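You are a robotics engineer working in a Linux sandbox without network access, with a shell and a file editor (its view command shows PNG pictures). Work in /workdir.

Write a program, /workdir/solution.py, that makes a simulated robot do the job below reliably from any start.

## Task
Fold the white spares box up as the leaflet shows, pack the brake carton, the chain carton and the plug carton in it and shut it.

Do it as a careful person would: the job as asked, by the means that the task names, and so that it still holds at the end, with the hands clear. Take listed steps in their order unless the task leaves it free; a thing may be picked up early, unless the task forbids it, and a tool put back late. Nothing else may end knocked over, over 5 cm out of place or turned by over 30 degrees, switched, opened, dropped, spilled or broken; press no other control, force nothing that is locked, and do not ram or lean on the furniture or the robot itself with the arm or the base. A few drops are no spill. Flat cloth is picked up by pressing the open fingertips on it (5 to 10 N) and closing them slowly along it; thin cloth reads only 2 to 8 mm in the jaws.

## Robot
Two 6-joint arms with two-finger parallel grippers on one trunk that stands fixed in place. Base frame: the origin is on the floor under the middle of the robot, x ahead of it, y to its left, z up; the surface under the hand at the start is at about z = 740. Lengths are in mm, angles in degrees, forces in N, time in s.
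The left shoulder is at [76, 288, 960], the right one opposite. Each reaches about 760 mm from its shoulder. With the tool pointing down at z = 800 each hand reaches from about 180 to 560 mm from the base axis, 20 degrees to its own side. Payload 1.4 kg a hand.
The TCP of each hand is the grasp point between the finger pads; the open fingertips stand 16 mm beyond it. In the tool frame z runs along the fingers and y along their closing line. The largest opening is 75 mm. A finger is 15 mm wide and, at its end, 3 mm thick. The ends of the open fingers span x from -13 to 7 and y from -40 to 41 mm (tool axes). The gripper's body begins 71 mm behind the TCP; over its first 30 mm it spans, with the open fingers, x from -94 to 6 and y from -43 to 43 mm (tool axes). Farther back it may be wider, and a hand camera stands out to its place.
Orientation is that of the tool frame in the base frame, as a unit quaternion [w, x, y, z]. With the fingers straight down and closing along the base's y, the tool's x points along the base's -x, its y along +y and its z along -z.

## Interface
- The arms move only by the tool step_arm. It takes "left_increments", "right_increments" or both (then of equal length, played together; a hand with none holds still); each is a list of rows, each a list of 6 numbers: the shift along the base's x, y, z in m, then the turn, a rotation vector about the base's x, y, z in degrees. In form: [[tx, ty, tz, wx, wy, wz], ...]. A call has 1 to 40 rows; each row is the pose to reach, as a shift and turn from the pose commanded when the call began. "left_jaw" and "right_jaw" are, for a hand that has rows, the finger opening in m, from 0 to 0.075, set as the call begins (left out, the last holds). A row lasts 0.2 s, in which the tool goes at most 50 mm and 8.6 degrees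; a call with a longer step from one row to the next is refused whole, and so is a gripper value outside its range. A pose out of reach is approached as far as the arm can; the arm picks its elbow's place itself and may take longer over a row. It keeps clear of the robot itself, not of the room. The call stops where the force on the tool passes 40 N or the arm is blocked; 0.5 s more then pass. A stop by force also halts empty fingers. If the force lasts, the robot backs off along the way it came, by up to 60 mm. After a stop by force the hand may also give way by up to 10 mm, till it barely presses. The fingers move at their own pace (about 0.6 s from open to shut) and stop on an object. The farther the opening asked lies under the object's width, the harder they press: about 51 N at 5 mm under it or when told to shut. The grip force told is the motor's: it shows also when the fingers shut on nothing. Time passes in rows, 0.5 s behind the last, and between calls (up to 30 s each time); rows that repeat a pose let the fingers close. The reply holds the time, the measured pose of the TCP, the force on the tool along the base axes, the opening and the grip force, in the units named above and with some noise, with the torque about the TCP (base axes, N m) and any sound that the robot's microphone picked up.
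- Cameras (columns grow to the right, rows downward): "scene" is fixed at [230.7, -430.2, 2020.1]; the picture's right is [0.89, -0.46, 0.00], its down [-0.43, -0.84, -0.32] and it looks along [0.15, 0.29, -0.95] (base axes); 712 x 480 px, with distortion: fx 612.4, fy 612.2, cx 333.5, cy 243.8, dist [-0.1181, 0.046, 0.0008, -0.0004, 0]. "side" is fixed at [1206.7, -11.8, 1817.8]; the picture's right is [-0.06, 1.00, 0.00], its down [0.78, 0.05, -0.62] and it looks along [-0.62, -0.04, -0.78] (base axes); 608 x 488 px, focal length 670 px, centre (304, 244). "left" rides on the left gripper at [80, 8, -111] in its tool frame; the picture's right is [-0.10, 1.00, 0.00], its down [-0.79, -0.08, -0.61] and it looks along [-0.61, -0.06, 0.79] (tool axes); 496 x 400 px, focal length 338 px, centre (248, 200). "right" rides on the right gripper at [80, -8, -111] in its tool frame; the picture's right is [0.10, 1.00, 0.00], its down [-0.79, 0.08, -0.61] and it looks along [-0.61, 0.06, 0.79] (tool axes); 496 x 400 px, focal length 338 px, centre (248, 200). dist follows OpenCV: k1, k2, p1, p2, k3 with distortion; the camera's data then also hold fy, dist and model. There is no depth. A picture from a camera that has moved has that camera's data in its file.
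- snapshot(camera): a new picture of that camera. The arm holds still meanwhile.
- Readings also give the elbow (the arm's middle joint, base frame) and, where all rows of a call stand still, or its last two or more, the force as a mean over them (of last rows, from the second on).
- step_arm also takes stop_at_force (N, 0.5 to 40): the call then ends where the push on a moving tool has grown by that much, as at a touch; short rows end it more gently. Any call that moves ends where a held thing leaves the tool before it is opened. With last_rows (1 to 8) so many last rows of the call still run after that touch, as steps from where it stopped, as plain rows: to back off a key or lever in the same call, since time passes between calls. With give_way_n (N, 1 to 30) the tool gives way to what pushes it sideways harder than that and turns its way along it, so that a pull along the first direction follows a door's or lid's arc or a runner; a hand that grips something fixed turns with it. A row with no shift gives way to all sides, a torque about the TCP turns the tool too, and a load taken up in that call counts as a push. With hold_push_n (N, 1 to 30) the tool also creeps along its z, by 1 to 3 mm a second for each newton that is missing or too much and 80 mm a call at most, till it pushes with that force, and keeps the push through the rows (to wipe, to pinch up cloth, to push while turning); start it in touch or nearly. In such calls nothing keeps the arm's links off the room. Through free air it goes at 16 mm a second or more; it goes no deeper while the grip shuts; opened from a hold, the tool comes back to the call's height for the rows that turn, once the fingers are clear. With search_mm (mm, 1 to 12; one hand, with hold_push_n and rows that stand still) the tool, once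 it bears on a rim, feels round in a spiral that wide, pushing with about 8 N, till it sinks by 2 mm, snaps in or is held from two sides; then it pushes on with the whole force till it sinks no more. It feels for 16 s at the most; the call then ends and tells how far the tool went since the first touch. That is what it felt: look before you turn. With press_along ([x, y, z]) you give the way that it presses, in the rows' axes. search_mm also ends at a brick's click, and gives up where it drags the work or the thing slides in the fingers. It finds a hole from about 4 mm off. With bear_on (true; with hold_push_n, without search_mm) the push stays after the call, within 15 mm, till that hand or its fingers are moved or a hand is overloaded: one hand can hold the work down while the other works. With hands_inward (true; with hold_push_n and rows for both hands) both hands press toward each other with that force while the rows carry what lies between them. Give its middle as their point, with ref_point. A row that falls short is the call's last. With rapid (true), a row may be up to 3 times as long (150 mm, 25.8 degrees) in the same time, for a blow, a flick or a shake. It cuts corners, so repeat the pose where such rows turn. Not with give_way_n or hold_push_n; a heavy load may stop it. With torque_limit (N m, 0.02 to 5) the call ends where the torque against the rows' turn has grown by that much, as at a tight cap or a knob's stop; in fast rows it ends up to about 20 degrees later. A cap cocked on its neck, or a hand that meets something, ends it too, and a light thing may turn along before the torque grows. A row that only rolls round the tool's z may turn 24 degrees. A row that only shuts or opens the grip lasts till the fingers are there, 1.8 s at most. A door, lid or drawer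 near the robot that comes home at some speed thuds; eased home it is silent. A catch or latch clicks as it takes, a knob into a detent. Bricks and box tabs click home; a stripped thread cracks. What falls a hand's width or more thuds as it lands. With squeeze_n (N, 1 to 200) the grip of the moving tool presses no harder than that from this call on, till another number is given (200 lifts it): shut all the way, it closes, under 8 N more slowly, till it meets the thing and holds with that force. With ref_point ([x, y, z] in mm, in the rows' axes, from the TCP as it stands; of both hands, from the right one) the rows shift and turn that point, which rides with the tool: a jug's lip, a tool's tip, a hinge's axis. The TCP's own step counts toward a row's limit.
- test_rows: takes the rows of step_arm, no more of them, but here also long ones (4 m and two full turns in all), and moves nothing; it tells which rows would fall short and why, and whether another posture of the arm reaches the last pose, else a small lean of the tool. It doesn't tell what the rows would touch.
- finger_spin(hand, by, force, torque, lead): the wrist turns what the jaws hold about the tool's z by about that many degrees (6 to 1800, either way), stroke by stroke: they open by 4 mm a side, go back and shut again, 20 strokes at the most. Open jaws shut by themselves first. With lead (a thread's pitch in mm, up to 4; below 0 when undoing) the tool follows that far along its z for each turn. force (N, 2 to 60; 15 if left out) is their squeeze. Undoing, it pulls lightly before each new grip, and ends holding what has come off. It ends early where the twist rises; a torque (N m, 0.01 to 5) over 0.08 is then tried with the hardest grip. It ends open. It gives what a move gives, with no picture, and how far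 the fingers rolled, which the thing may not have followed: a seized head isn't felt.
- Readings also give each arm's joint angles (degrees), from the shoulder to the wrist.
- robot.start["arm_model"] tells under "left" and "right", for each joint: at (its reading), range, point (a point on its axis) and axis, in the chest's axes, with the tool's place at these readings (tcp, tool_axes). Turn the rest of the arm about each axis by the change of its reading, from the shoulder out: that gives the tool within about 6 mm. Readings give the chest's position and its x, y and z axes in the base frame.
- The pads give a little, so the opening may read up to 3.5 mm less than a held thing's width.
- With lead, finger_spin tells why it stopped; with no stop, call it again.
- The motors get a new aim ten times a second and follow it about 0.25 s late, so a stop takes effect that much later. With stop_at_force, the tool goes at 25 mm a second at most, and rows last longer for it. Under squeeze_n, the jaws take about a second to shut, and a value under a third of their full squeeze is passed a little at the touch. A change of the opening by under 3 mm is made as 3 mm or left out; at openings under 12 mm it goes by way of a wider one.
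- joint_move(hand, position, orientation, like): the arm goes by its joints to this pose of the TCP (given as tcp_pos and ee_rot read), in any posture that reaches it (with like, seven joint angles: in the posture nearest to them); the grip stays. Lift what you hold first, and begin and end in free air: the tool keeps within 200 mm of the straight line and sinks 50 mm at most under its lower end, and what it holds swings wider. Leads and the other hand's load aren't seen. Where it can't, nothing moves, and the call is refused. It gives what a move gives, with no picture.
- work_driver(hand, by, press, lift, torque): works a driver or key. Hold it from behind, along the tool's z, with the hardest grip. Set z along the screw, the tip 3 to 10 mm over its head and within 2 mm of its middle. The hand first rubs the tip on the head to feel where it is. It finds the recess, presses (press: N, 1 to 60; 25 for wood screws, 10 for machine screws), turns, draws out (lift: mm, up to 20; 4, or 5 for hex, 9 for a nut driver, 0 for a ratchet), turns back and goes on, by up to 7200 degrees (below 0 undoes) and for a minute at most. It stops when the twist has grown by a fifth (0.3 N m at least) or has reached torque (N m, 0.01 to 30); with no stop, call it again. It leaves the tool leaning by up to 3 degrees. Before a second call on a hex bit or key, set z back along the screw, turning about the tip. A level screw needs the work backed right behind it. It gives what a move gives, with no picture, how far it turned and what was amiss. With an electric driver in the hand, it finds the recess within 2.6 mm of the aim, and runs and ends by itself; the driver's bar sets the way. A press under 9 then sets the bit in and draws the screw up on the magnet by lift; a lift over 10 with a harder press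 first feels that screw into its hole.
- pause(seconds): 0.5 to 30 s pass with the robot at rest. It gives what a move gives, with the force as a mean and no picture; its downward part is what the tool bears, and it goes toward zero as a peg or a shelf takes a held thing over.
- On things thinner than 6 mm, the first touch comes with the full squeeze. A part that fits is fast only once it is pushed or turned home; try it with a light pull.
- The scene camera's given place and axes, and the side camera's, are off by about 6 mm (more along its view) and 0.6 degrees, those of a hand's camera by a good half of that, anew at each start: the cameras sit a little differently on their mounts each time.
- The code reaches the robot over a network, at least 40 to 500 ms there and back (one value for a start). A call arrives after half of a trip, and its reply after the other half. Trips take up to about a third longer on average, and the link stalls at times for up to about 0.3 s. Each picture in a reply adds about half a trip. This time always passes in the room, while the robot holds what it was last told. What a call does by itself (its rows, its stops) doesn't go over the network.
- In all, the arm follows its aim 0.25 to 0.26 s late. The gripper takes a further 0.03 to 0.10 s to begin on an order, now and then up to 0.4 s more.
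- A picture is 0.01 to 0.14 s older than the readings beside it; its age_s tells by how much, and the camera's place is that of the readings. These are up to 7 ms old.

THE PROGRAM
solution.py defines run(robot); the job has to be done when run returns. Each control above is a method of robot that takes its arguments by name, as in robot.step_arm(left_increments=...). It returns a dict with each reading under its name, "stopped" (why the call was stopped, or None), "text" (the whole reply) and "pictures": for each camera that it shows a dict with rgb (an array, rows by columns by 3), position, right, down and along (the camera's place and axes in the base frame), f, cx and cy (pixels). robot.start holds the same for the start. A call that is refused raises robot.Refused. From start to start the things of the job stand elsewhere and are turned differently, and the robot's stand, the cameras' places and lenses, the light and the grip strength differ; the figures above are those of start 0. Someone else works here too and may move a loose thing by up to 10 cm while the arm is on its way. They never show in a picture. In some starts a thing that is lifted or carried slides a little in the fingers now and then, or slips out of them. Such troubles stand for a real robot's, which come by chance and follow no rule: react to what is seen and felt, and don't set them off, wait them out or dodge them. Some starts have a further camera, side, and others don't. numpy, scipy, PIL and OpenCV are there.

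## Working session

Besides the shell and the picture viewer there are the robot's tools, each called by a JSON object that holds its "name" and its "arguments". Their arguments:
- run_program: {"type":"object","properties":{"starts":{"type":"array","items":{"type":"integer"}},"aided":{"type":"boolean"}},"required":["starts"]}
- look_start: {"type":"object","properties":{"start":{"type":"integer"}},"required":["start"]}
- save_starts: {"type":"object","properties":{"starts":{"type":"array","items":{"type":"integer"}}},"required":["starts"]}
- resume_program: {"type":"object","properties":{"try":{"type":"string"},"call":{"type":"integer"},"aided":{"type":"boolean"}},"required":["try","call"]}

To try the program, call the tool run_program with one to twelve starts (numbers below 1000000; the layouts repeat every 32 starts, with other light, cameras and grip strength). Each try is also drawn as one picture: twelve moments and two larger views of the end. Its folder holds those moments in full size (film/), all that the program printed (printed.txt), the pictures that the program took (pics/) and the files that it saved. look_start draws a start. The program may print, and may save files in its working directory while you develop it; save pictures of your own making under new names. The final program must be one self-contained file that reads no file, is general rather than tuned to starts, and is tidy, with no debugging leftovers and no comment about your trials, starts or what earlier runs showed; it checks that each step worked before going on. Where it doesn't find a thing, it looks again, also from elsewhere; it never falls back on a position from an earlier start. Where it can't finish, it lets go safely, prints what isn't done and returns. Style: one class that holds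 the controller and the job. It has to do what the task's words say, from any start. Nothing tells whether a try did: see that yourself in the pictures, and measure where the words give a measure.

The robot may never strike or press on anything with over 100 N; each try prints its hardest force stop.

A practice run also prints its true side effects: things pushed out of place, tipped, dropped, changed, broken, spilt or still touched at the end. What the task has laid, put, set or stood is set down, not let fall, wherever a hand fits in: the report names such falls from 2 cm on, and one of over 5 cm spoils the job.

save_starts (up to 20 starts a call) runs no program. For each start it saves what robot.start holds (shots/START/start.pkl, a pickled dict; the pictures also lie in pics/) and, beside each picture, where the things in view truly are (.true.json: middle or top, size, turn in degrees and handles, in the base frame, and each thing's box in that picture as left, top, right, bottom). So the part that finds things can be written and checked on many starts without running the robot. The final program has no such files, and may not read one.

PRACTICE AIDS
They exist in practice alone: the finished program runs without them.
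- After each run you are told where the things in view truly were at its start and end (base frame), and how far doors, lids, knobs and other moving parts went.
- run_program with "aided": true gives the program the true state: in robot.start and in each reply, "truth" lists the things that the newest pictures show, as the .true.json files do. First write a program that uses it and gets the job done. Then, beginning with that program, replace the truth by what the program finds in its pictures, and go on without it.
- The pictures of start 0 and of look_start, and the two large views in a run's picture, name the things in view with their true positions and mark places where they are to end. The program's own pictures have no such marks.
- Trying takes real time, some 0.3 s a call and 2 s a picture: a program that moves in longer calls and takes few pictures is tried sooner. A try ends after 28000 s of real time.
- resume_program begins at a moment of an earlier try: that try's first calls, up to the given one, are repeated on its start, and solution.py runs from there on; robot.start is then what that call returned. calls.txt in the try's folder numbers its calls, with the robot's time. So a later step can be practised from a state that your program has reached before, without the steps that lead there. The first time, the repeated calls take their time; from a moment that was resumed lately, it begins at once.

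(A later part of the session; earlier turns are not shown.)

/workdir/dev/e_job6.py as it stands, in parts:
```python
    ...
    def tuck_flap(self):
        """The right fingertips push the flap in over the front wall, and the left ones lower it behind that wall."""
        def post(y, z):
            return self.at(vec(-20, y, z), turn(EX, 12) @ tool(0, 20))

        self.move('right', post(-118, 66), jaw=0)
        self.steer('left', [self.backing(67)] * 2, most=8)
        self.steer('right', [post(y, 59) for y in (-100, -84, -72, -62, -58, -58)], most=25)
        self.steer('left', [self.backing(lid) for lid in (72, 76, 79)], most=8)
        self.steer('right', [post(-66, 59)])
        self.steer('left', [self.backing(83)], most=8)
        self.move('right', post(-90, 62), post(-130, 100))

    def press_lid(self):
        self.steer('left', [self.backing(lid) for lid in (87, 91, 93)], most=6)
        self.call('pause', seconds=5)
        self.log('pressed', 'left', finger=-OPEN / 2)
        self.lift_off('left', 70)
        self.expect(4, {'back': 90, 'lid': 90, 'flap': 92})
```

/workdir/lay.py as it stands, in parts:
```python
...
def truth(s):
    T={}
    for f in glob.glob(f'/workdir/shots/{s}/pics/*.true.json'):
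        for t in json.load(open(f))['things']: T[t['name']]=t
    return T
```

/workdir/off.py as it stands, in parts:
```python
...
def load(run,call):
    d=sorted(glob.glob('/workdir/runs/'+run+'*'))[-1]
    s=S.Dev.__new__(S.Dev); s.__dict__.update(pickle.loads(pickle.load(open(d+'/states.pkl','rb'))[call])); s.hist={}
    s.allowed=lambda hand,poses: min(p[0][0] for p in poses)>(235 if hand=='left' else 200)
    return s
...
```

```bash
cd /workdir && sed -i 's/for y in (-100, -84, -72, -62, -58, -58)\], most=25/for y in (-100, -84, -72, -62, -60, -60)], most=36/; s/for lid in (87, 91, 93)/for lid in (87, 90, 91)/' dev/e_job6.py && cat dev/b_pic.py
python3 - <<'E'
import pickle,cv2,numpy as np
ims=[]
for s in (0,13,26,14):
    d=pickle.load(open(f'/workdir/runs/023_start{s}/data.pkl','rb'))
    if s==0: print(type(d), [ (k if not isinstance(k,dict) else list(k.keys())[:30]) for k in d][:3])
E
```

```text
# ---------------------------------------------------------------- pictures

def view_of(picture):
    axes = np.array([picture['right'], picture['down'], picture['along']], float).T
    rgb = np.asarray(picture['rgb'], np.float32)
    dist = picture.get('dist')
    return SimpleNamespace(rgb=rgb, eye=vec(*picture['position']), axes=Rotation.from_matrix(axes).as_matrix(),
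                           focal=vec(picture['f'], picture.get('fy', picture['f'])), centre=vec(picture['cx'], picture['cy']),
                           dist=np.zeros(5) if dist is None else vec(*dist), blind=np.zeros(rgb.shape[:2], np.uint8))


def project(view, points):
    local = (points - view.eye) @ view.axes
    depth = np.maximum(local[..., 2], 1.0)
    x, y = local[..., 0] / depth, local[..., 1] / depth
    k1, k2, p1, p2, k3 = view.dist
    r2 = np.minimum(x * x + y * y, 1.5)
    gain = 1 + r2 * (k1 + r2 * (k2 + r2 * k3))
    x, y = x * gain + 2 * p1 * x * y + p2 * (r2 + 2 * x * x), y * gain + p1 * (r2 + 2 * y * y) + 2 * p2 * x * y
    return np.stack([x, y], -1) * view.focal + view.centre


def sees(view, pixels, border=4):
    height, width = view.blind.shape
    u, v = np.round(pixels).astype(int).T
    inside = (u >= border) & (u < width - border) & (v >= border) & (v < height - border)
    return inside & (view.blind[np.clip(v, 0, height - 1), np.clip(u, 0, width - 1)] == 0)


def hide(view, points, margin):
    """Leave out the part of the picture that a convex body covers."""
    hull = cv2.convexHull(np.round(np.clip(project(view, points), -3000, 3000)).astype(np.int32))
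    cv2.fillPoly(view.blind, [hull], 1)
    cv2.polylines(view.blind, [hull], True, 1, 2 * margin)


def balanced(view):
    """The picture scaled so that the white card is about 1 in each colour."""
    smooth = cv2.GaussianBlur(view.rgb, (0, 0), 1.5).reshape(-1, 3)
    blue = smooth[:, 2]
    return view.rgb / np.median(smooth[blue >= 0.9 * np.percentile(blue, 98)], 0)


def sample(image, pixels):
    return ndimage.map_coordinates(image, pixels.T[::-1], order=1, mode='nearest')


def card_edges(view):
    """Pixels where white card borders on brown (the table or a cut edge), and the directions out of the card."""
    colour = cv2.GaussianBlur(balanced(view), (0, 0), 0.8)
    level = np.sqrt(colour[..., 2])
    gx, gy = (cv2.Sobel(level, cv2.CV_32F, *order, scale=1 / 8) for order in ((1, 0), (0, 1)))
    strength = np.hypot(gx, gy)
    v, u = np.nonzero((strength > 0.018) & (view.blind == 0))
    place, here = np.stack([u, v], 1).astype(float), strength[v, u]
    out = -np.stack([gx[v, u], gy[v, u]], 1) / here[:, None]
    before, after = sample(strength, place - out), sample(strength, place + out)
    brown = (colour[..., 0] - colour[..., 2]) / (colour[..., 0] + colour[..., 2] + 0.04)
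    inner = sample(brown, place - 3.5 * out)
    outer = np.maximum(sample(brown, place + 1.5 * out), sample(brown, place + 3 * out))
    keep = (here >= before) & (here > after) & (inner < 0.16) & (outer > inner + 0.06)
    keep &= sample(colour[..., 2], place - 3 * out) > 0.3
    shift = 0.5 * (before - after) / np.minimum(before - 2 * here + after, -1e-6)
    return (place + np.clip(shift, -0.5, 0.5)[:, None] * out)[keep], out[keep].astype(float)


def rims(blank, chosen, face):
    """Rim points on the upper (1) or lower (-1) face of the card, in the box frame, with their outward and face directions."""
    rots, shifts = (np.array(part)[RIM_PANEL[chosen]] for part in zip(*panel_frames(blank.angles).values()))
    normal = face[:, None] * rots[:, :, 2]
    points = np.einsum('nij,nj->ni', rots, RIM_POINT[chosen]) + shifts + CARD / 2 * normal
    return points, np.einsum('nij,nj->ni', rots, RIM_OUT[chosen]), normal


def blank_pixels(view, blank, points):
    return project(view, blank.origin + points @ blank.rot.T)


def visible_rims(view, blank):
    """The rim points where white should border on brown, their faces, their pixels and the way to the brown in the picture."""
    chosen, face = np.tile(np.arange(len(RIM_POINT)), 2), np.repeat([1, -1], len(RIM_POINT))
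    points, out, normal = rims(blank, chosen, face)
    frames, eye = panel_frames(blank.angles), (view.eye - blank.origin) @ blank.rot
    pixels, rays = blank_pixels(view, blank, points), points - eye
    distance = np.linalg.norm(rays, axis=1)
    faced = -(rays * normal).sum(1) > 0.15 * distance
    cut_shows = RIM_CUT[chosen] & (-(rays * out).sum(1) * CARD * view.focal[0] > 2.2 * distance ** 2)
    keep = np.flatnonzero(sees(view, pixels) & (faced | cut_shows))
    clear = card_depth(frames, eye, rays[keep]).min(0) > 1 - 2.5 / distance[keep]
    past = rays + np.where(faced[:, None], 4 * out - CARD * normal, 2 * normal)
    on_card = np.isfinite(card_depth(frames, eye, past[keep]).min(0)) & ~RIM_SLOT[chosen[keep]]
    keep = keep[clear & np.where(faced[keep], cut_shows[keep] | ~on_card, on_card)]
    brownward = np.where(faced[:, None], out, -normal)[keep]
    along = blank_pixels(view, blank, (points + np.cross(normal, out))[keep]) - pixels[keep]
    across = unit(np.stack([along[:, 1], -along[:, 0]], 1) + 1e-9)
    across *= np.sign((across * (blank_pixels(view, blank, points[keep] + brownward) - pixels[keep])).sum(1))[:, None]
    return chosen[keep], face[keep], pixels[keep], across


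def fit_blank(view, blank, pivot, spread, loose, guesses=({},)):
    """Fit the blank's rims to the edges in a view; None where too little of it shows.

    spread is the doubt of its pose (three turns about the pivot, three shifts), loose that of single creases;
    a guess names creases that start from another angle."""
    edges, normals = card_edges(view)
    spread = vec(*spread, *loose.values())

    def changed(change):
        tilt = matrix(change[:3])
        angles = {**blank.angles, **{name: blank.angles[name] + c for name, c in zip(loose, change[6:])}}
        return SimpleNamespace(rot=tilt @ blank.rot, origin=pivot + tilt @ (blank.origin - pivot) + change[3:6], angles=angles)

    def refine(guess, widest):
        change = guess
        for scale in [scale for scale in (40, 28, 20, 14, 10, 7, 5, 3.5, 2.5, 1.8, 1.3, 1.3) if scale <= widest]:
            chosen, face, pixels, across = visible_rims(view, changed(change))
            if len(chosen) < 12:
                return None
            weight = 2.0 * max(scale, 2.0)
            distance, index = cKDTree(np.hstack([edges, weight * normals])).query(np.hstack([pixels, weight * across]))
            miss = ((edges[index] - pixels) * across).sum(1)
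            trust = np.clip(1 - (distance / (2.5 * scale)) ** 2, 0, None) ** 2 / (2 * scale) ** 2
            nudged = [changed(c) for c in change + 0.01 * np.eye(len(change))]
            slopes = np.stack([((blank_pixels(view, b, rims(b, chosen, face)[0]) - pixels) * across).sum(1) / 0.01
                               for b in nudged], 1)
            covariance = np.linalg.inv(slopes.T @ (slopes * trust[:, None]) + np.diag(spread ** -2))
            change = change + covariance @ (slopes.T @ (trust * miss) - (change - guess) / spread ** 2)
        hit = distance < 2.5
        support = {name: int(hit[RIM_PANEL[chosen] == i].sum()) for i, name in enumerate(PANELS)}
        return SimpleNamespace(blank=changed(change), covariance=covariance, found=hit.sum(), share=hit.mean(), support=support,
                               score=hit.sum() - 0.4 * (~hit).sum())

    if len(edges) < 20:
        return None
    best = None
    for widest in (10, 20, 40):
        for guess in guesses:
            fit = refine(vec(*np.zeros(6), *(guess.get(name, blank.angles[name]) - blank.angles[name] for name in loose)), widest)
            if fit and (best is None or fit.score > best.score):
                best = fit
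        if best and best.share > 0.8:
            break
    return best


def finger_body(width, sign):
    """Corners of one finger in tool axes."""
    half = width / 2
    corners = [(6, half, 16), (-6, half, 16), (6, half + 3, 16), (-6, half + 3, 16), (6, half + 12, -15),
               (6, half, -70), (6, half + 30, -62), (-88, half, -62), (-88, half + 30, -62)]
    return np.array(corners) * vec(1, sign, 1)


PALM = np.array([(x, y, z) for x in (9, -94) for y in (-80, 80) for z in (-66, -85)], float)


def fingertip_pixel(view, expected):
    """The end of the dark finger that reaches up into the picture near the expected pixel, or None."""
    u, v = np.round(expected).astype(int)
    window = cv2.GaussianBlur(view.rgb[v - 35:v + 45, u - 45:u + 45].max(2), (0, 0), 0.7)
    finger, ground = np.percentile(window[-12:], 10), np.percentile(window[:20], 30)
    if ground < 1.6 * finger:
        return None
    _, labels = cv2.connectedComponents((window < finger + 0.35 * (ground - finger)).astype(np.uint8))
    counts = np.bincount(labels[-1], minlength=2)
    counts[0] = 0
    rows, columns = np.nonzero(labels == counts.argmax())
    end = rows <= rows.min() + 2
    if not counts.any() or rows.min() < 5 or np.ptp(columns[end]) > 12 or (rows <= rows.min() + 12).sum() > 260:
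        return None
    return vec(u - 45 + columns[end].mean(), v - 35 + rows.min() - 0.5)


def mount_offset(view, position, rot, width):
    """How far the hand's camera sits from its given place (tool axes), judged by the open fingertips; None if unseen."""
    tips = position + np.array([(6, sign * (width / 2 + 1.9), 16) for sign in (-1, 1)]) @ rot.T
    seen = [fingertip_pixel(view, pixel) for pixel in project(view, tips)]
    if any(pixel is None for pixel in seen):
        return None
    offset = np.zeros(3)
    for _ in range(4):
        now = project(view, tips - rot @ offset)
        slopes = np.stack([(project(view, tips - rot @ (offset + step)) - now).ravel() for step in np.eye(3)], 1)
        offset += np.linalg.lstsq(slopes, (seen - now).ravel(), rcond=None)[0]
    return offset if np.abs(seen - now).max() < 2 and np.linalg.norm(offset) < 20 else None


WRIST = np.array([(x, y, z) for x in (105, -94) for y in (-55, 55) for z in (-85, -260)], float)


<class 'tuple'> [[{'h': 'scene', 'pic': {'position': array([ 230.7, -430.2, 2020.1]), 'right': array([ 0.8901, -0.4558,  0.    ]), 'down': array([-0.4312, -0.842 , -0.3243]), 'along': array([ 0.1478,  0.2886, -0.946 ]), 'f': 612.4, 'cx': 333.5, 'cy': 243.8, 'fy': 612.2, 'dist': array([-0.1181,  0.046 ,  0.0008, -0.0004,  0.    ]), 'model': 'radial', 'age_s': 0.074, 'rgb': array([[[ 35,  34,  36],
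        [ 35,  35,  38],
        [ 33,  34,  38],
        ...,
        [ 35,  47, 103],
        [ 33,  47,  99],
        [ 33,  48,  99]],

       [[ 34,  33,  36],
        [ 34,  34,  37],
        [ 33,  33,  36],
        ...,
        [ 35,  49, 104],
        [ 35,  48, 101],
        [ 31,  45,  98]],

       [[ 36,  35,  37],
        [ 34,  34,  36],
        [ 39,  39,  41],
        ...,
        [ 33,  50, 105],
        [ 34,  49, 104],
        [ 31,  47, 101]],

       ...,

       [[125, 114, 108],
        [115, 104,  99],
        [112, 101,  96],
        ...,
        [218, 211, 213],
        [219, 213, 212],
        [141, 138, 136]],

       [[125, 114, 107],
        [117, 105, 100],
        [113, 102,  98],
        ...,
        [222, 214, 214],
        [225, 218, 217],
        [153, 151, 149]],

       [[125, 114, 106],
        [117, 106, 100],
        [114, 102,  97],
        ...,
        [219, 210, 210],
        [223, 215, 215],
        [221, 214, 216]]], shape=(480, 712, 3), dtype=uint8)}, 'c': array([360.,  78., 740.]), 'yaw': -78.0}, {'h': 'left', 'tag': ((0, 0, 110), 0, 0, 0), 'pic': {'position': array([297.7, 130.6, 980.6]), 'right': array([ 0.6675,  0.7446, -0.0041]), 'down': array([ 0.5886, -0.5242,  0.6156]), 'along': array([ 0.4563, -0.4133, -0.7881]), 'f': 338.3, 'cx': 248.0, 'cy': 200.0, 'age_s': 0.097, 'rgb': array([[[204, 210, 219],
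        [203, 210, 219],
        [201, 208, 216],
        ...,
        [184, 188, 197],
        [182, 187, 196],
        [181, 188, 195]],

       [[198, 205, 214],
        [200, 206, 215],
        [200, 206, 216],
        ...,
        [187, 193, 201],
        [184, 190, 198],
        [185, 191, 198]],

       [[198, 205, 215],
        [200, 207, 216],
        [199, 205, 216],
        ...,
        [185, 192, 201],
        [185, 192, 200],
        [187, 194, 200]],

       ...,

       [[  1,   0,   0],
        [ 39,  38,  38],
        [108, 104, 105],
        ...,
        [197, 200, 205],
        [195, 199, 203],
        [195, 199, 203]],

       [[ 20,  18,  18],
        [ 82,  78,  79],
        [132, 128, 129],
        ...,
        [197, 200, 205],
        [196, 198, 203],
        [196, 199, 203]],

       [[ 57,  55,  56],
        [141, 137, 139],
        [131, 128, 128],
        ...,
        [196, 199, 204],
        [197, 198, 204],
        [197, 200, 204]]], shape=(400, 496, 3), dtype=uint8)}, 'r': {'stopped': None, 'text': "clock: 7.8\nleft_tcp_pos: [357.9, 75.9, 868.9]\nleft_ee_rot: [0.0, 0.311, 0.95, -0.002]\nleft_contact_force: [-4.6, 2.2, -0.8]\nleft_ft_torque: [0.04, 0.01, 0.04]\nleft_width: 75.0\nleft_gripper_force: 0.1\nleft_joint angles: [36.8, 35.4, 0.0, 83.5, 60.9, 89.8, 0.5]\nleft_elbow: [198.0, 195.9, 1175.1]\nright_tcp_pos: [280.0, -450.4, 1001.9]\nright_ee_rot: [0.002, 0.26, 0.965, -0.003]\nright_contact_force: [-1.4, 1.7, 0.1]\nright_ft_torque: [-0.05, -0.03, -0.01]\nright_width: 75.0\nright_gripper_force: 0.0\nright_joint angles: [-33.6, 8.3, 0.0, 90.7, 80.7, 90.3, -3.5]\nright_elbow: [108.0, -331.9, 1220.9]\nleft joints allow a turn about the tool's z of: [120.0, -120.0]\nchest position: [-0.0, 0.2, 960.1]\nchest axes: [[1.0, 0.0, 0.0], [0.0, 1.0,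 0.0], [0.0, 0.0, 1.0]]", 'clock': 7.8, 'left_tcp_pos': [357.9, 75.9, 868.9], 'left_ee_rot': [0.0, 0.311, 0.95, -0.002], 'left_contact_force': [-4.6, 2.2, -0.8], 'left_ft_torque': [0.04, 0.01, 0.04], 'left_width': 75.0, 'left_gripper_force': 0.1, 'left_joint angles': [36.8, 35.4, 0.0, 83.5, 60.9, 89.8, 0.5], 'left_elbow': [198.0, 195.9, 1175.1], 'right_tcp_pos': [280.0, -450.4, 1001.9], 'right_ee_rot': [0.002, 0.26, 0.965, -0.003], 'right_contact_force': [-1.4, 1.7, 0.1], 'right_ft_torque': [-0.05, -0.03, -0.01], 'right_width': 75.0, 'right_gripper_force': 0.0, 'right_joint angles': [-33.6, 8.3, 0.0, 90.7, 80.7, 90.3, -3.5], 'right_elbow': [108.0, -331.9, 1220.9], "left joints allow a turn about the tool's z of": [120.0, -120.0], 'chest position': [-0.0, 0.2, 960.1], 'chest axes': [[1.0, 0.0, 0.0], [0.0, 1.0, 0.0], [0.0, 0.0, 1.0]], 'truth': [{'name': 'white spares box', 'centre': [360.0, 78.0, 741.0], 'size': [193.0, 153.0, 3.0], 'yaw': -78.0, 'tilt': 0, 'foot_top_z': [740.0, 743.0]}, {'name': 'brake carton', 'centre': [439.0, -321.0, 762.0], 'size': [85.0, 45.0, 20.0], 'yaw': 18.0, 'tilt': 0, 'foot_top_z': [752.0, 772.0]}, {'name': 'white spares box inside', 'top': [362.0, 79.0, 743.0], 'size': [166.0, 116.0], 'yaw': -78.0}, {'name': 'chain carton', 'centre': [419.0, -238.0, 761.0], 'size': [60.0, 40.0, 18.0], 'yaw': 8.0, 'tilt': 0, 'foot_top_z': [752.0, 770.0]}, {'name': 'plug carton', 'centre': [398.0, -156.0, 763.0], 'size': [88.0, 24.0, 22.0], 'yaw': 17.0, 'tilt': 0, 'foot_top_z': [752.0, 774.0]}, {'name': 'white spares box front wall', 'centre': [262.0, 58.0, 741.0], 'moves': 'turns', 'axis': [-0.2, 0.98, 0.0], 'pivot': [285.0, 63.0, 741.0], 'now': -0.0, 'shut_open': [90.0, 0.0]}, {'name': 'white spares box back wall', 'centre': [459.0, 99.0, 741.0], 'moves': 'turns',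 'axis': [0.2, -0.98, 0.0], 'pivot': [435.0, 94.0, 741.0], 'now': -0.0, 'shut_open': [90.0, 0.0]}, {'name': 'white spares box right side', 'centre': [385.0, -40.0, 741.0], 'moves': 'turns', 'axis': [-0.98, -0.2, 0.0], 'pivot': [380.0, -16.0, 741.0], 'now': 0.0, 'shut_open': [90.0, 0.0]}, {'name': 'white spares box wall top', 'centre': [235.0, 52.0, 741.0], 'moves': 'turns', 'axis': [-0.2, 0.98, 0.0], 'pivot': [238.0, 53.0, 741.0], 'now': -0.0, 'shut_open': [90.0, 0.0]}, {'name': 'white spares box left side', 'centre': [335.0, 196.0, 741.0], 'moves': 'turns', 'axis': [0.98, 0.2, 0.0], 'pivot': [340.0, 173.0, 741.0], 'now': 0.0, 'shut_open': [90.0, 0.0]}, {'name': 'white spares box right front ear', 'centre': [285.0, -61.0, 741.0], 'handles': [[261.0, -61.0, 741.0]], 'moves': 'turns', 'axis': [-0.2, 0.98, 0.0], 'pivot': [313.0, -55.0, 741.0], 'now': -0.0, 'shut_open': [90.0, 0.0]}, {'name': 'white spares box inner wall', 'centre': [208.0, 47.0, 741.0], 'handles': [[193.0, 43.0, 741.0]], 'moves': 'turns', 'axis': [-0.2, 0.98, 0.0], 'pivot': [232.0, 51.0, 741.0], 'now': 0.0, 'shut_open': [90.0, 0.0]}, {'name': 'white spares box right back ear', 'centre': [483.0, -19.0, 741.0], 'handles': [[502.0, -11.0, 741.0]], 'moves': 'turns', 'axis': [0.2, -0.98, 0.0], 'pivot': [457.0, -25.0, 741.0], 'now': 0.0, 'shut_open': [90.0, 0.0]}, {'name': 'white spares box left front ear', 'centre': [235.0, 175.0, 741.0], 'handles': [[215.0, 161.0, 741.0]], 'moves': 'turns', 'axis': [-0.2, 0.98, 0.0], 'pivot': [264.0, 182.0, 741.0], 'now': -0.0, 'shut_open': [90.0, 0.0]}, {'name': 'white spares box left back ear', 'centre': [434.0, 217.0, 741.0], 'handles': [[456.0, 212.0, 741.0]], 'moves': 'turns', 'axis': [0.2, -0.98, 0.0], 'pivot': [407.0, 212.0, 741.0], 'now': 0.0, 'shut_open': [90.0, 0.0]},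 {'name': 'white spares box lid', 'centre': [552.0, 119.0, 741.0], 'moves': 'turns', 'axis': [0.2, -0.98, 0.0], 'pivot': [482.0, 104.0, 741.0], 'now': 0.0, 'shut_open': [90.0, 0.0]}]}, 'c': array([360.,  78., 740.]), 'yaw': -78.0}, {'h': 'left', 'tag': ((0, 0, 40), 0, 0, 0), 'pic': {'position': array([298.5, 131.5, 910. ]), 'right': array([ 0.6672,  0.7449, -0.0036]), 'down': array([ 0.588 , -0.5236,  0.6166]), 'along': array([ 0.4575, -0.4135, -0.7873]), 'f': 338.3, 'cx': 248.0, 'cy': 200.0, 'age_s': 0.092, 'rgb': array([[[225, 235, 245],
< truncated lines 288-911 >
...37,  0.621 , -0.0171]), 'down': array([0.4062, 0.5331, 0.7422]), 'along': array([ 0.47  ,  0.5746, -0.67  ]), 'f': 338.3, 'cx': 248.0, 'cy': 200.0, 'age_s': 0.086, 'rgb': array([[[133, 135, 141],
        [134, 136, 143],
        [135, 138, 145],
        ...,
        [178, 171, 166],
        [177, 170, 165],
        [176, 167, 162]],

       [[134, 138, 144],
        [136, 138, 144],
        [138, 139, 147],
        ...,
        [179, 171, 166],
        [177, 170, 164],
        [175, 167, 162]],

       [[138, 142, 149],
        [138, 141, 147],
        [138, 141, 148],
        ...,
        [181, 173, 169],
        [180, 173, 167],
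        [177, 169, 164]],

       ...,

       [[  6,   5,   5],
        [  4,   3,   3],
        [  0,   0,   0],
        ...,
        [ 19,  32,  52],
        [ 18,  31,  52],
        [ 18,  31,  52]],

       [[  6,   4,   4],
        [  6,   7,   6],
        [  4,   5,   5],
        ...,
        [ 19,  34,  53],
        [ 18,  32,  53],
        [ 19,  32,  53]],

       [[  7,   5,   6],
        [  6,   6,   6],
        [  4,   4,   3],
        ...,
        [ 19,  33,  52],
        [ 18,  31,  52],
        [ 19,  31,  52]]], shape=(400, 496, 3), dtype=uint8)}, 'r': {'stopped': None, 'text': "clock: 50.9\nleft_tcp_pos: [281.0, 480.6, 1000.3]\nleft_ee_rot: [0.002, -0.342, 0.94, 0.003]\nleft_contact_force: [-0.9, -1.1, -0.7]\nleft_ft_torque: [0.01, -0.01, -0.01]\nleft_width: 75.0\nleft_gripper_force: 0.1\nleft_joint angles: [-39.2, 12.5, 0.0, 86.0, 81.2, 90.3, 0.8]\nleft_elbow: [120.1, 348.9, 1217.9]\nright_tcp_pos: [319.4, -32.5, 806.5]\nright_ee_rot: [0.082, -0.39, 0.916, 0.036]\nright_contact_force: [-1.6, -1.0, 0.6]\nright_ft_torque: [0.01, 0.0, 0.01]\nright_width: 75.0\nright_gripper_force: 0.1\nright_joint angles: [45.9, 31.8, 0.0, 103.9, 34.0, 89.8, -0.2]\nright_elbow: [171.0, -186.0, 1183.9]\nright joints allow a turn about the tool's z of: [120.0, -120.0]\nchest position: [-0.0, 0.2, 960.1]\nchest axes: [[1.0, 0.0, 0.0], [0.0, 1.0, 0.0], [0.0, 0.0, 1.0]]", 'clock': 50.9, 'left_tcp_pos': [281.0, 480.6, 1000.3], 'left_ee_rot': [0.002, -0.342, 0.94, 0.003], 'left_contact_force': [-0.9, -1.1, -0.7], 'left_ft_torque': [0.01, -0.01, -0.01], 'left_width': 75.0, 'left_gripper_force': 0.1, 'left_joint angles': [-39.2, 12.5, 0.0, 86.0, 81.2, 90.3, 0.8], 'left_elbow': [120.1, 348.9, 1217.9], 'right_tcp_pos': [319.4, -32.5, 806.5], 'right_ee_rot': [0.082, -0.39, 0.916, 0.036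], 'right_contact_force': [-1.6, -1.0, 0.6], 'right_ft_torque': [0.01, 0.0, 0.01], 'right_width': 75.0, 'right_gripper_force': 0.1, 'right_joint angles': [45.9, 31.8, 0.0, 103.9, 34.0, 89.8, -0.2], 'right_elbow': [171.0, -186.0, 1183.9], "right joints allow a turn about the tool's z of": [120.0, -120.0], 'chest position': [-0.0, 0.2, 960.1], 'chest axes': [[1.0, 0.0, 0.0], [0.0, 1.0, 0.0], [0.0, 0.0, 1.0]], 'truth': [{'name': 'white spares box', 'centre': [360.0, 78.0, 741.0], 'size': [193.0, 153.0, 3.0], 'yaw': -78.0, 'tilt': 0, 'foot_top_z': [740.0, 743.0]}, {'name': 'brake carton', 'centre': [439.0, -321.0, 762.0], 'size': [85.0, 45.0, 20.0], 'yaw': 18.0, 'tilt': 0, 'foot_top_z': [752.0, 772.0]}, {'name': 'white spares box inside', 'top': [362.0, 79.0, 743.0], 'size': [166.0, 116.0], 'yaw': -78.0}, {'name': 'chain carton', 'centre': [419.0, -238.0, 761.0], 'size': [60.0, 40.0, 18.0], 'yaw': 8.0, 'tilt': 0, 'foot_top_z': [752.0, 770.0]}, {'name': 'plug carton', 'centre': [398.0, -156.0, 763.0], 'size': [88.0, 24.0, 22.0], 'yaw': 17.0, 'tilt': 0, 'foot_top_z': [752.0, 774.0]}, {'name': 'white spares box right front ear', 'centre': [285.0, -61.0, 741.0], 'handles': [[261.0, -61.0, 741.0]], 'moves': 'turns', 'axis': [-0.2, 0.98, 0.0], 'pivot': [313.0, -55.0, 741.0], 'now': -0.0, 'shut_open': [90.0, 0.0]}, {'name': 'white spares box right side', 'centre': [385.0, -40.0, 741.0], 'moves': 'turns', 'axis': [-0.98, -0.2, 0.0], 'pivot': [380.0, -16.0, 741.0], 'now': 0.0, 'shut_open': [90.0, 0.0]}, {'name': 'white spares box front wall', 'centre': [262.0, 58.0, 741.0], 'moves': 'turns', 'axis': [-0.2, 0.98, 0.0], 'pivot': [285.0, 63.0, 741.0], 'now': -0.0, 'shut_open': [90.0, 0.0]}, {'name': 'white spares box wall top', 'centre': [235.0, 52.0, 741.0], 'moves': 'turns', 'axis': [-0.2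, 0.98, 0.0], 'pivot': [238.0, 53.0, 741.0], 'now': -0.0, 'shut_open': [90.0, 0.0]}, {'name': 'white spares box inner wall', 'centre': [208.0, 47.0, 741.0], 'handles': [[193.0, 43.0, 741.0]], 'moves': 'turns', 'axis': [-0.2, 0.98, 0.0], 'pivot': [232.0, 51.0, 741.0], 'now': 0.0, 'shut_open': [90.0, 0.0]}, {'name': 'white spares box right back ear', 'centre': [483.0, -19.0, 741.0], 'handles': [[502.0, -11.0, 741.0]], 'moves': 'turns', 'axis': [0.2, -0.98, 0.0], 'pivot': [457.0, -25.0, 741.0], 'now': 0.0, 'shut_open': [90.0, 0.0]}, {'name': 'white spares box back wall', 'centre': [459.0, 99.0, 741.0], 'moves': 'turns', 'axis': [0.2, -0.98, 0.0], 'pivot': [435.0, 94.0, 741.0], 'now': -0.0, 'shut_open': [90.0, 0.0]}, {'name': 'white spares box left front ear', 'centre': [235.0, 175.0, 741.0], 'handles': [[215.0, 161.0, 741.0]], 'moves': 'turns', 'axis': [-0.2, 0.98, 0.0], 'pivot': [264.0, 182.0, 741.0], 'now': -0.0, 'shut_open': [90.0, 0.0]}, {'name': 'white spares box left side', 'centre': [335.0, 196.0, 741.0], 'moves': 'turns', 'axis': [0.98, 0.2, 0.0], 'pivot': [340.0, 173.0, 741.0], 'now': 0.0, 'shut_open': [90.0, 0.0]}, {'name': 'spares board', 'centre': [420.0, -243.0, 746.0], 'size': [160.0, 280.0, 12.0], 'yaw': 14.0, 'tilt': 0, 'foot_top_z': [740.0, 752.0]}, {'name': 'white spares box right lid wing', 'centre': [578.0, 11.0, 741.0], 'handles': [[591.0, 0.0, 741.0]], 'moves': 'turns', 'axis': [-0.98, -0.2, 0.0], 'pivot': [571.0, 29.0, 741.0], 'now': 0.0, 'shut_open': [90.0, 0.0]}]}, 'c': array([360.,  78., 740.]), 'yaw': -78.0}, {'h': 'right', 'tag': 'shut', 'pic': {'position': array([ 255.8, -108.5,  899.9]), 'right': array([-0.783 ,  0.6217, -0.0175]), 'down': array([0.4095, 0.5365, 0.7379]), 'along': array([ 0.4681,  0.5706, -0.6747]), 'f': 338.3, 'cx': 248.0, 'cy':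 200.0, 'age_s': 0.085, 'rgb': array([[[140, 143, 150],
        [144, 146, 153],
        [142, 145, 152],
        ...,
        [190, 181, 178],
        [193, 184, 179],
        [191, 183, 178]],

       [[143, 146, 152],
        [145, 148, 154],
        [145, 148, 154],
        ...,
        [192, 182, 178],
        [192, 184, 179],
        [191, 183, 179]],

       [[144, 146, 152],
        [145, 149, 154],
        [145, 149, 154],
        ...,
        [193, 183, 179],
        [194, 184, 180],
        [194, 185, 182]],

       ...,

       [[241, 227, 215],
        [240, 225, 216],
        [240, 223, 214],
        ...,
        [ 20,  32,  52],
        [ 20,  32,  51],
        [ 18,  30,  50]],

       [[241, 227, 215],
        [240, 226, 215],
        [240, 224, 215],
        ...,
        [ 18,  30,  51],
        [ 18,  30,  49],
        [ 18,  30,  50]],

       [[240, 224, 213],
        [241, 225, 215],
        [240, 223, 215],
        ...,
        [ 17,  28,  49],
        [ 18,  30,  50],
        [ 20,  32,  52]]], shape=(400, 496, 3), dtype=uint8)}, 'r': {'stopped': None, 'text': "clock: 53.2\nleft_tcp_pos: [281.0, 480.6, 1000.3]\nleft_ee_rot: [0.002, -0.342, 0.94, 0.003]\nleft_contact_force: [-1.9, -1.2, -1.0]\nleft_mean force: [-1.7, -1.39, -0.8]\nleft_ft_torque: [0.03, 0.02, 0.05]\nleft_width: 75.0\nleft_gripper_force: 0.1\nleft_joint angles: [-39.2, 12.5, 0.0, 86.0, 81.2, 90.3, 0.8]\nleft_elbow: [120.1, 348.9, 1217.9]\nright_tcp_pos: [318.2, -33.2, 805.3]\nright_ee_rot: [0.079, -0.389, 0.917, 0.035]\nright_contact_force: [2.8, 2.8, -0.8]\nright_mean force: [1.17, 1.29, -0.57]\nright_ft_torque: [-0.03, 0.04, 0.0]\nright_width: 0.0\nright_gripper_force: 37.7\nright_joint angles: [45.9, 32.0, 0.0, 103.9, 34.2, 89.9, -0.1]\nright_elbow: [171.0, -185.1, 1183.8]\nright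 joints allow a turn about the tool's z of: [120.0, -120.0]\nchest position: [-0.0, 0.2, 960.1]\nchest axes: [[1.0, 0.0, 0.0], [0.0, 1.0, 0.0], [0.0, 0.0, 1.0]]", 'clock': 53.2, 'left_tcp_pos': [281.0, 480.6, 1000.3], 'left_ee_rot': [0.002, -0.342, 0.94, 0.003], 'left_contact_force': [-1.9, -1.2, -1.0], 'left_mean force': [-1.7, -1.39, -0.8], 'left_ft_torque': [0.03, 0.02, 0.05], 'left_width': 75.0, 'left_gripper_force': 0.1, 'left_joint angles': [-39.2, 12.5, 0.0, 86.0, 81.2, 90.3, 0.8], 'left_elbow': [120.1, 348.9, 1217.9], 'right_tcp_pos': [318.2, -33.2, 805.3], 'right_ee_rot': [0.079, -0.389, 0.917, 0.035], 'right_contact_force': [2.8, 2.8, -0.8], 'right_mean force': [1.17, 1.29, -0.57], 'right_ft_torque': [-0.03, 0.04, 0.0], 'right_width': 0.0, 'right_gripper_force': 37.7, 'right_joint angles': [45.9, 32.0, 0.0, 103.9, 34.2, 89.9, -0.1], 'right_elbow': [171.0, -185.1, 1183.8], "right joints allow a turn about the tool's z of": [120.0, -120.0], 'chest position': [-0.0, 0.2, 960.1], 'chest axes': [[1.0, 0.0, 0.0], [0.0, 1.0, 0.0], [0.0, 0.0, 1.0]], 'truth': [{'name': 'white spares box', 'centre': [360.0, 78.0, 741.0], 'size': [193.0, 153.0, 3.0], 'yaw': -78.0, 'tilt': 0, 'foot_top_z': [740.0, 743.0]}, {'name': 'brake carton', 'centre': [439.0, -321.0, 762.0], 'size': [85.0, 45.0, 20.0], 'yaw': 18.0, 'tilt': 0, 'foot_top_z': [752.0, 772.0]}, {'name': 'white spares box inside', 'top': [362.0, 79.0, 743.0], 'size': [166.0, 116.0], 'yaw': -78.0}, {'name': 'chain carton', 'centre': [419.0, -238.0, 761.0], 'size': [60.0, 40.0, 18.0], 'yaw': 8.0, 'tilt': 0, 'foot_top_z': [752.0, 770.0]}, {'name': 'plug carton', 'centre': [398.0, -156.0, 763.0], 'size': [88.0, 24.0, 22.0], 'yaw': 17.0, 'tilt': 0, 'foot_top_z': [752.0, 774.0]}, {'name': 'white spares box right front ear', 'centre':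 [285.0, -61.0, 741.0], 'handles': [[261.0, -61.0, 741.0]], 'moves': 'turns', 'axis': [-0.2, 0.98, 0.0], 'pivot': [313.0, -55.0, 741.0], 'now': -0.0, 'shut_open': [90.0, 0.0]}, {'name': 'white spares box right side', 'centre': [385.0, -40.0, 741.0], 'moves': 'turns', 'axis': [-0.98, -0.2, 0.0], 'pivot': [380.0, -16.0, 741.0], 'now': 0.0, 'shut_open': [90.0, 0.0]}, {'name': 'white spares box front wall', 'centre': [262.0, 58.0, 741.0], 'moves': 'turns', 'axis': [-0.2, 0.98, 0.0], 'pivot': [285.0, 63.0, 741.0], 'now': -0.0, 'shut_open': [90.0, 0.0]}, {'name': 'white spares box wall top', 'centre': [235.0, 52.0, 741.0], 'moves': 'turns', 'axis': [-0.2, 0.98, 0.0], 'pivot': [238.0, 53.0, 741.0], 'now': -0.0, 'shut_open': [90.0, 0.0]}, {'name': 'white spares box inner wall', 'centre': [208.0, 47.0, 741.0], 'handles': [[193.0, 43.0, 741.0]], 'moves': 'turns', 'axis': [-0.2, 0.98, 0.0], 'pivot': [232.0, 51.0, 741.0], 'now': 0.0, 'shut_open': [90.0, 0.0]}, {'name': 'white spares box right back ear', 'centre': [483.0, -19.0, 741.0], 'handles': [[502.0, -11.0, 741.0]], 'moves': 'turns', 'axis': [0.2, -0.98, 0.0], 'pivot': [457.0, -25.0, 741.0], 'now': 0.0, 'shut_open': [90.0, 0.0]}, {'name': 'white spares box back wall', 'centre': [459.0, 99.0, 741.0], 'moves': 'turns', 'axis': [0.2, -0.98, 0.0], 'pivot': [435.0, 94.0, 741.0], 'now': -0.0, 'shut_open': [90.0, 0.0]}, {'name': 'white spares box left front ear', 'centre': [235.0, 175.0, 741.0], 'handles': [[215.0, 161.0, 741.0]], 'moves': 'turns', 'axis': [-0.2, 0.98, 0.0], 'pivot': [264.0, 182.0, 741.0], 'now': -0.0, 'shut_open': [90.0, 0.0]}, {'name': 'white spares box left side', 'centre': [335.0, 196.0, 741.0], 'moves': 'turns', 'axis': [0.98, 0.2, 0.0], 'pivot': [340.0, 173.0, 741.0], 'now': 0.0, 'shut_open': [90.0, 0.0]}, {'name':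 'spares board', 'centre': [420.0, -243.0, 746.0], 'size': [160.0, 280.0, 12.0], 'yaw': 14.0, 'tilt': 0, 'foot_top_z': [740.0, 752.0]}, {'name': 'white spares box right lid wing', 'centre': [578.0, 11.0, 741.0], 'handles': [[591.0, 0.0, 741.0]], 'moves': 'turns', 'axis': [-0.98, -0.2, 0.0], 'pivot': [571.0, 29.0, 741.0], 'now': 0.0, 'shut_open': [90.0, 0.0]}]}, 'c': array([360.,  78., 740.]), 'yaw': -78.0}], ['stopped', 'text', 'clock', 'left_tcp_pos', 'left_ee_rot', 'left_contact_force', 'left_ft_torque', 'left_width', 'left_gripper_force', 'left_joint angles', 'left_elbow', 'right_tcp_pos', 'right_ee_rot', 'right_contact_force', 'right_ft_torque', 'right_width', 'right_gripper_force', 'right_joint angles', 'right_elbow', 'chest position', 'chest axes', 'truth', 'arm_model']]
```

```bash
cd /workdir && python3 - <<'E'
import pickle,cv2,numpy as np
ims=[]
for s in (0,13,26,14):
    d=pickle.load(open(f'/workdir/runs/023_start{s}/data.pkl','rb'))
    ims.append(d[0][0]['pic']['rgb'][...,::-1])
cv2.imwrite('/tmp/a.png',np.vstack([np.hstack(ims[:2]),np.hstack(ims[2:])]))
E
cat lay.py | head -20; cat dev/c_arm.py | head -75
```

```text
import json,glob,numpy as np,cv2,sys
def truth(s):
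    T={}
    for f in glob.glob(f'/workdir/shots/{s}/pics/*.true.json'):
        for t in json.load(open(f))['things']: T[t['name']]=t
    return T
# ---------------------------------------------------------------- the arms

JOINTS = [0, 1, 3, 4, 5, 6]
STIFFNESS = vec(300, 300, 300, 20, 20, 20) * 1000
ELBOW = (24, 143)
TIP = 16.0
SHOULDER, UPPER_ARM, FOREARM, WRIST_LINK, WRIST_POINT = vec(20, 40.9), 264.0, vec(245, 60), 74.0, vec(-44, 0, -166.3)
# What sets a hand off its readings: six joint offsets (degrees), the give of five joints (degrees per N m), a shift (mm).
ERROR_SPREAD = vec(0.5, 0.5, 0.5, 4, 4, 4, 0.3, 0.3, 1, 1, 1, 3.5, 3.5, 1.5)


def arm_of(start, hand):
    model = start['arm_model'][hand]
    chest, axes = vec(*start['chest position']), np.array(start['chest axes'], float)
    limits = np.array(model['range'], float)[JOINTS]
    limits[2] = ELBOW
    return SimpleNamespace(home=vec(*model['at'])[JOINTS], limits=limits,
                           points=chest + np.array(model['point'])[JOINTS] @ axes, axes=unit(np.array(model['axis'])[JOINTS] @ axes),
                           tcp=chest + vec(*model['tcp']) @ axes,
                           rot=Rotation.from_matrix((np.array(model['tool_axes']) @ axes).T).as_matrix())


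def forward(arm, joints):
    """The tool's place and axes, and the points and axes of the joints."""
    rot, shift, points, axes = np.eye(3), np.zeros(3), [], []
    for point, axis, angle in zip(arm.points, arm.axes, joints - arm.home):
        points.append(rot @ point + shift)
        axes.append(rot @ axis)
        rot = rot @ turn(axis, angle)
        shift = points[-1] - rot @ point
    return rot @ arm.tcp + shift, rot @ arm.rot, np.array(points), np.array(axes)


def inverse(arm, pose):
    """Joint angles for a pose, and how many degrees they keep from their limits."""
    wrist = pose[0] + pose[1] @ WRIST_POINT - arm.points[0]
    heading, sense = bearing(wrist), np.sign(arm.axes[0, 2])
    wrist, rot = wrist @ turn(EZ, heading), turn(EZ, -heading) @ pose[1]
    dip = bearing((rot[0, 2], -rot[2, 2]))
    out, up = wrist[::2] - SHOULDER - WRIST_LINK * polar(-dip)[:2]
    upper, fore = UPPER_ARM, np.linalg.norm(FOREARM)
    bend = np.degrees(np.arccos(np.clip((out ** 2 + up ** 2 - upper ** 2 - fore ** 2) / (2 * upper * fore), -1, 1)))
    shoulder = bearing((up, out)) - bearing(upper * EX + fore * polar(bend))
    elbow = bend + bearing(FOREARM)
    sideways = np.degrees(np.arcsin(np.clip(rot[1, 2], -1, 1)))
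    front = -rot[:, 0] @ turn(EY, dip) @ turn(EZ, sideways)
    joints = vec(sense * heading, shoulder, elbow, wrap(dip + 90 - shoulder - elbow), 90 - sense * sideways, -sense * bearing(front[:0:-1]))
    return np.clip(joints, *arm.limits.T), min((joints - arm.limits[:, 0]).min(), (arm.limits[:, 1] - joints).min())


def give(arm, joints, force):
    """How far the soft joints let the fingertips yield to a force."""
    place, rot, points, axes = forward(arm, joints)
    levers = np.cross(axes, place + TIP * rot[:, 2] - points)
    return levers.T @ (levers @ force / STIFFNESS)


def hand_error(arm, joints, errors):
    """The shift and the rotation that take the read pose of a hand to its true pose."""
    def bent(angles):
        place, rot, points, axes = forward(arm, angles)
        masses = [(0.6, points[1:3].mean(0), 1), (0.8, points[2:4].mean(0), 2), (0.45, points[3], 2), (0.4, points[4], 3),
                  (0.4, points[5], 4), (0.7, (points[5] + place) / 2, 5)]
        load = vec(*(sum(mass * (centre - points[i]) for mass, centre, link in masses if link >= i) @ np.cross(axes[i], EZ)
                     for i in range(1, 6))) * 0.00981
        true_place, true_rot, _, _ = forward(arm, angles + errors[:6] + np.r_[0, errors[6:11] * load])
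        return true_place - place, true_rot @ rot.T

    shift, rot = bent(joints)
    return shift - bent(arm.home)[0] + errors[11:], rot
```

View /tmp/a.png

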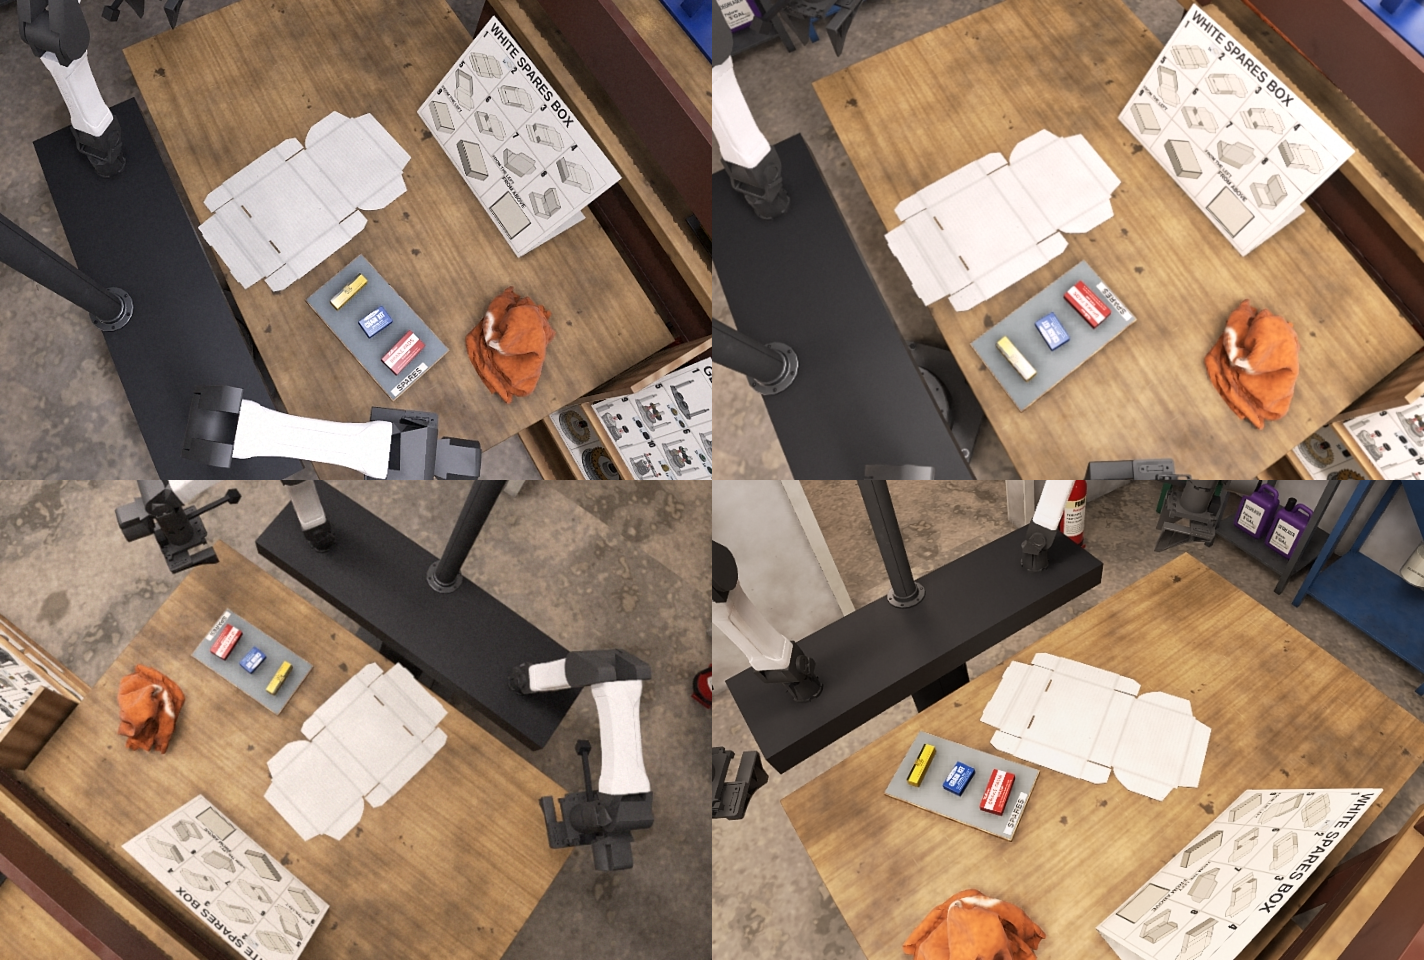

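```bash
cd /workdir && python3 - <<'E'
import pickle,cv2,numpy as np,json
from lay import truth
ims=[]
for s in range(32):
    t=json.load(open(f'shots/{s}/pics/000_right.true.json'))['things']
    n=[x for x in t if 'carton' in x['name']]
    if len(n)==3 and len(ims)<6:
        ims.append(pickle.load(open(f'shots/{s}/start.pkl','rb'))['pictures']['right']['rgb'][::-1,::-1,::-1]); print(s,end=' ')
cv2.imwrite('/tmp/a.png',np.vstack([np.hstack(ims[:3]),np.hstack(ims[3:])]))
print()
print(' | '.join(f"{s}:{T['spares board']['centre'][0]:.0f},{T['spares board']['centre'][1]:.0f},{T['spares board']['yaw']:.0f}" for s in range(32) for T in [truth(s)] if 'spares board' in T))
E
```

```text
0 1 2 3 4 5 
0:420,-243,14 | 1:416,-278,111 | 2:454,-262,171 | 3:306,-146,159 | 4:311,-82,-76 | 5:415,-247,103 | 8:344,-169,-162 | 9:454,-248,103 | 10:374,-214,165 | 14:384,-148,121 | 16:408,-262,-149 | 18:365,-291,-18 | 19:426,-95,-93 | 20:513,-160,-96 | 21:348,-47,-88 | 22:400,-258,171 | 23:413,-115,98 | 26:394,-275,2 | 28:345,-311,-165 | 29:458,-178,-92 | 30:412,-159,-84
```

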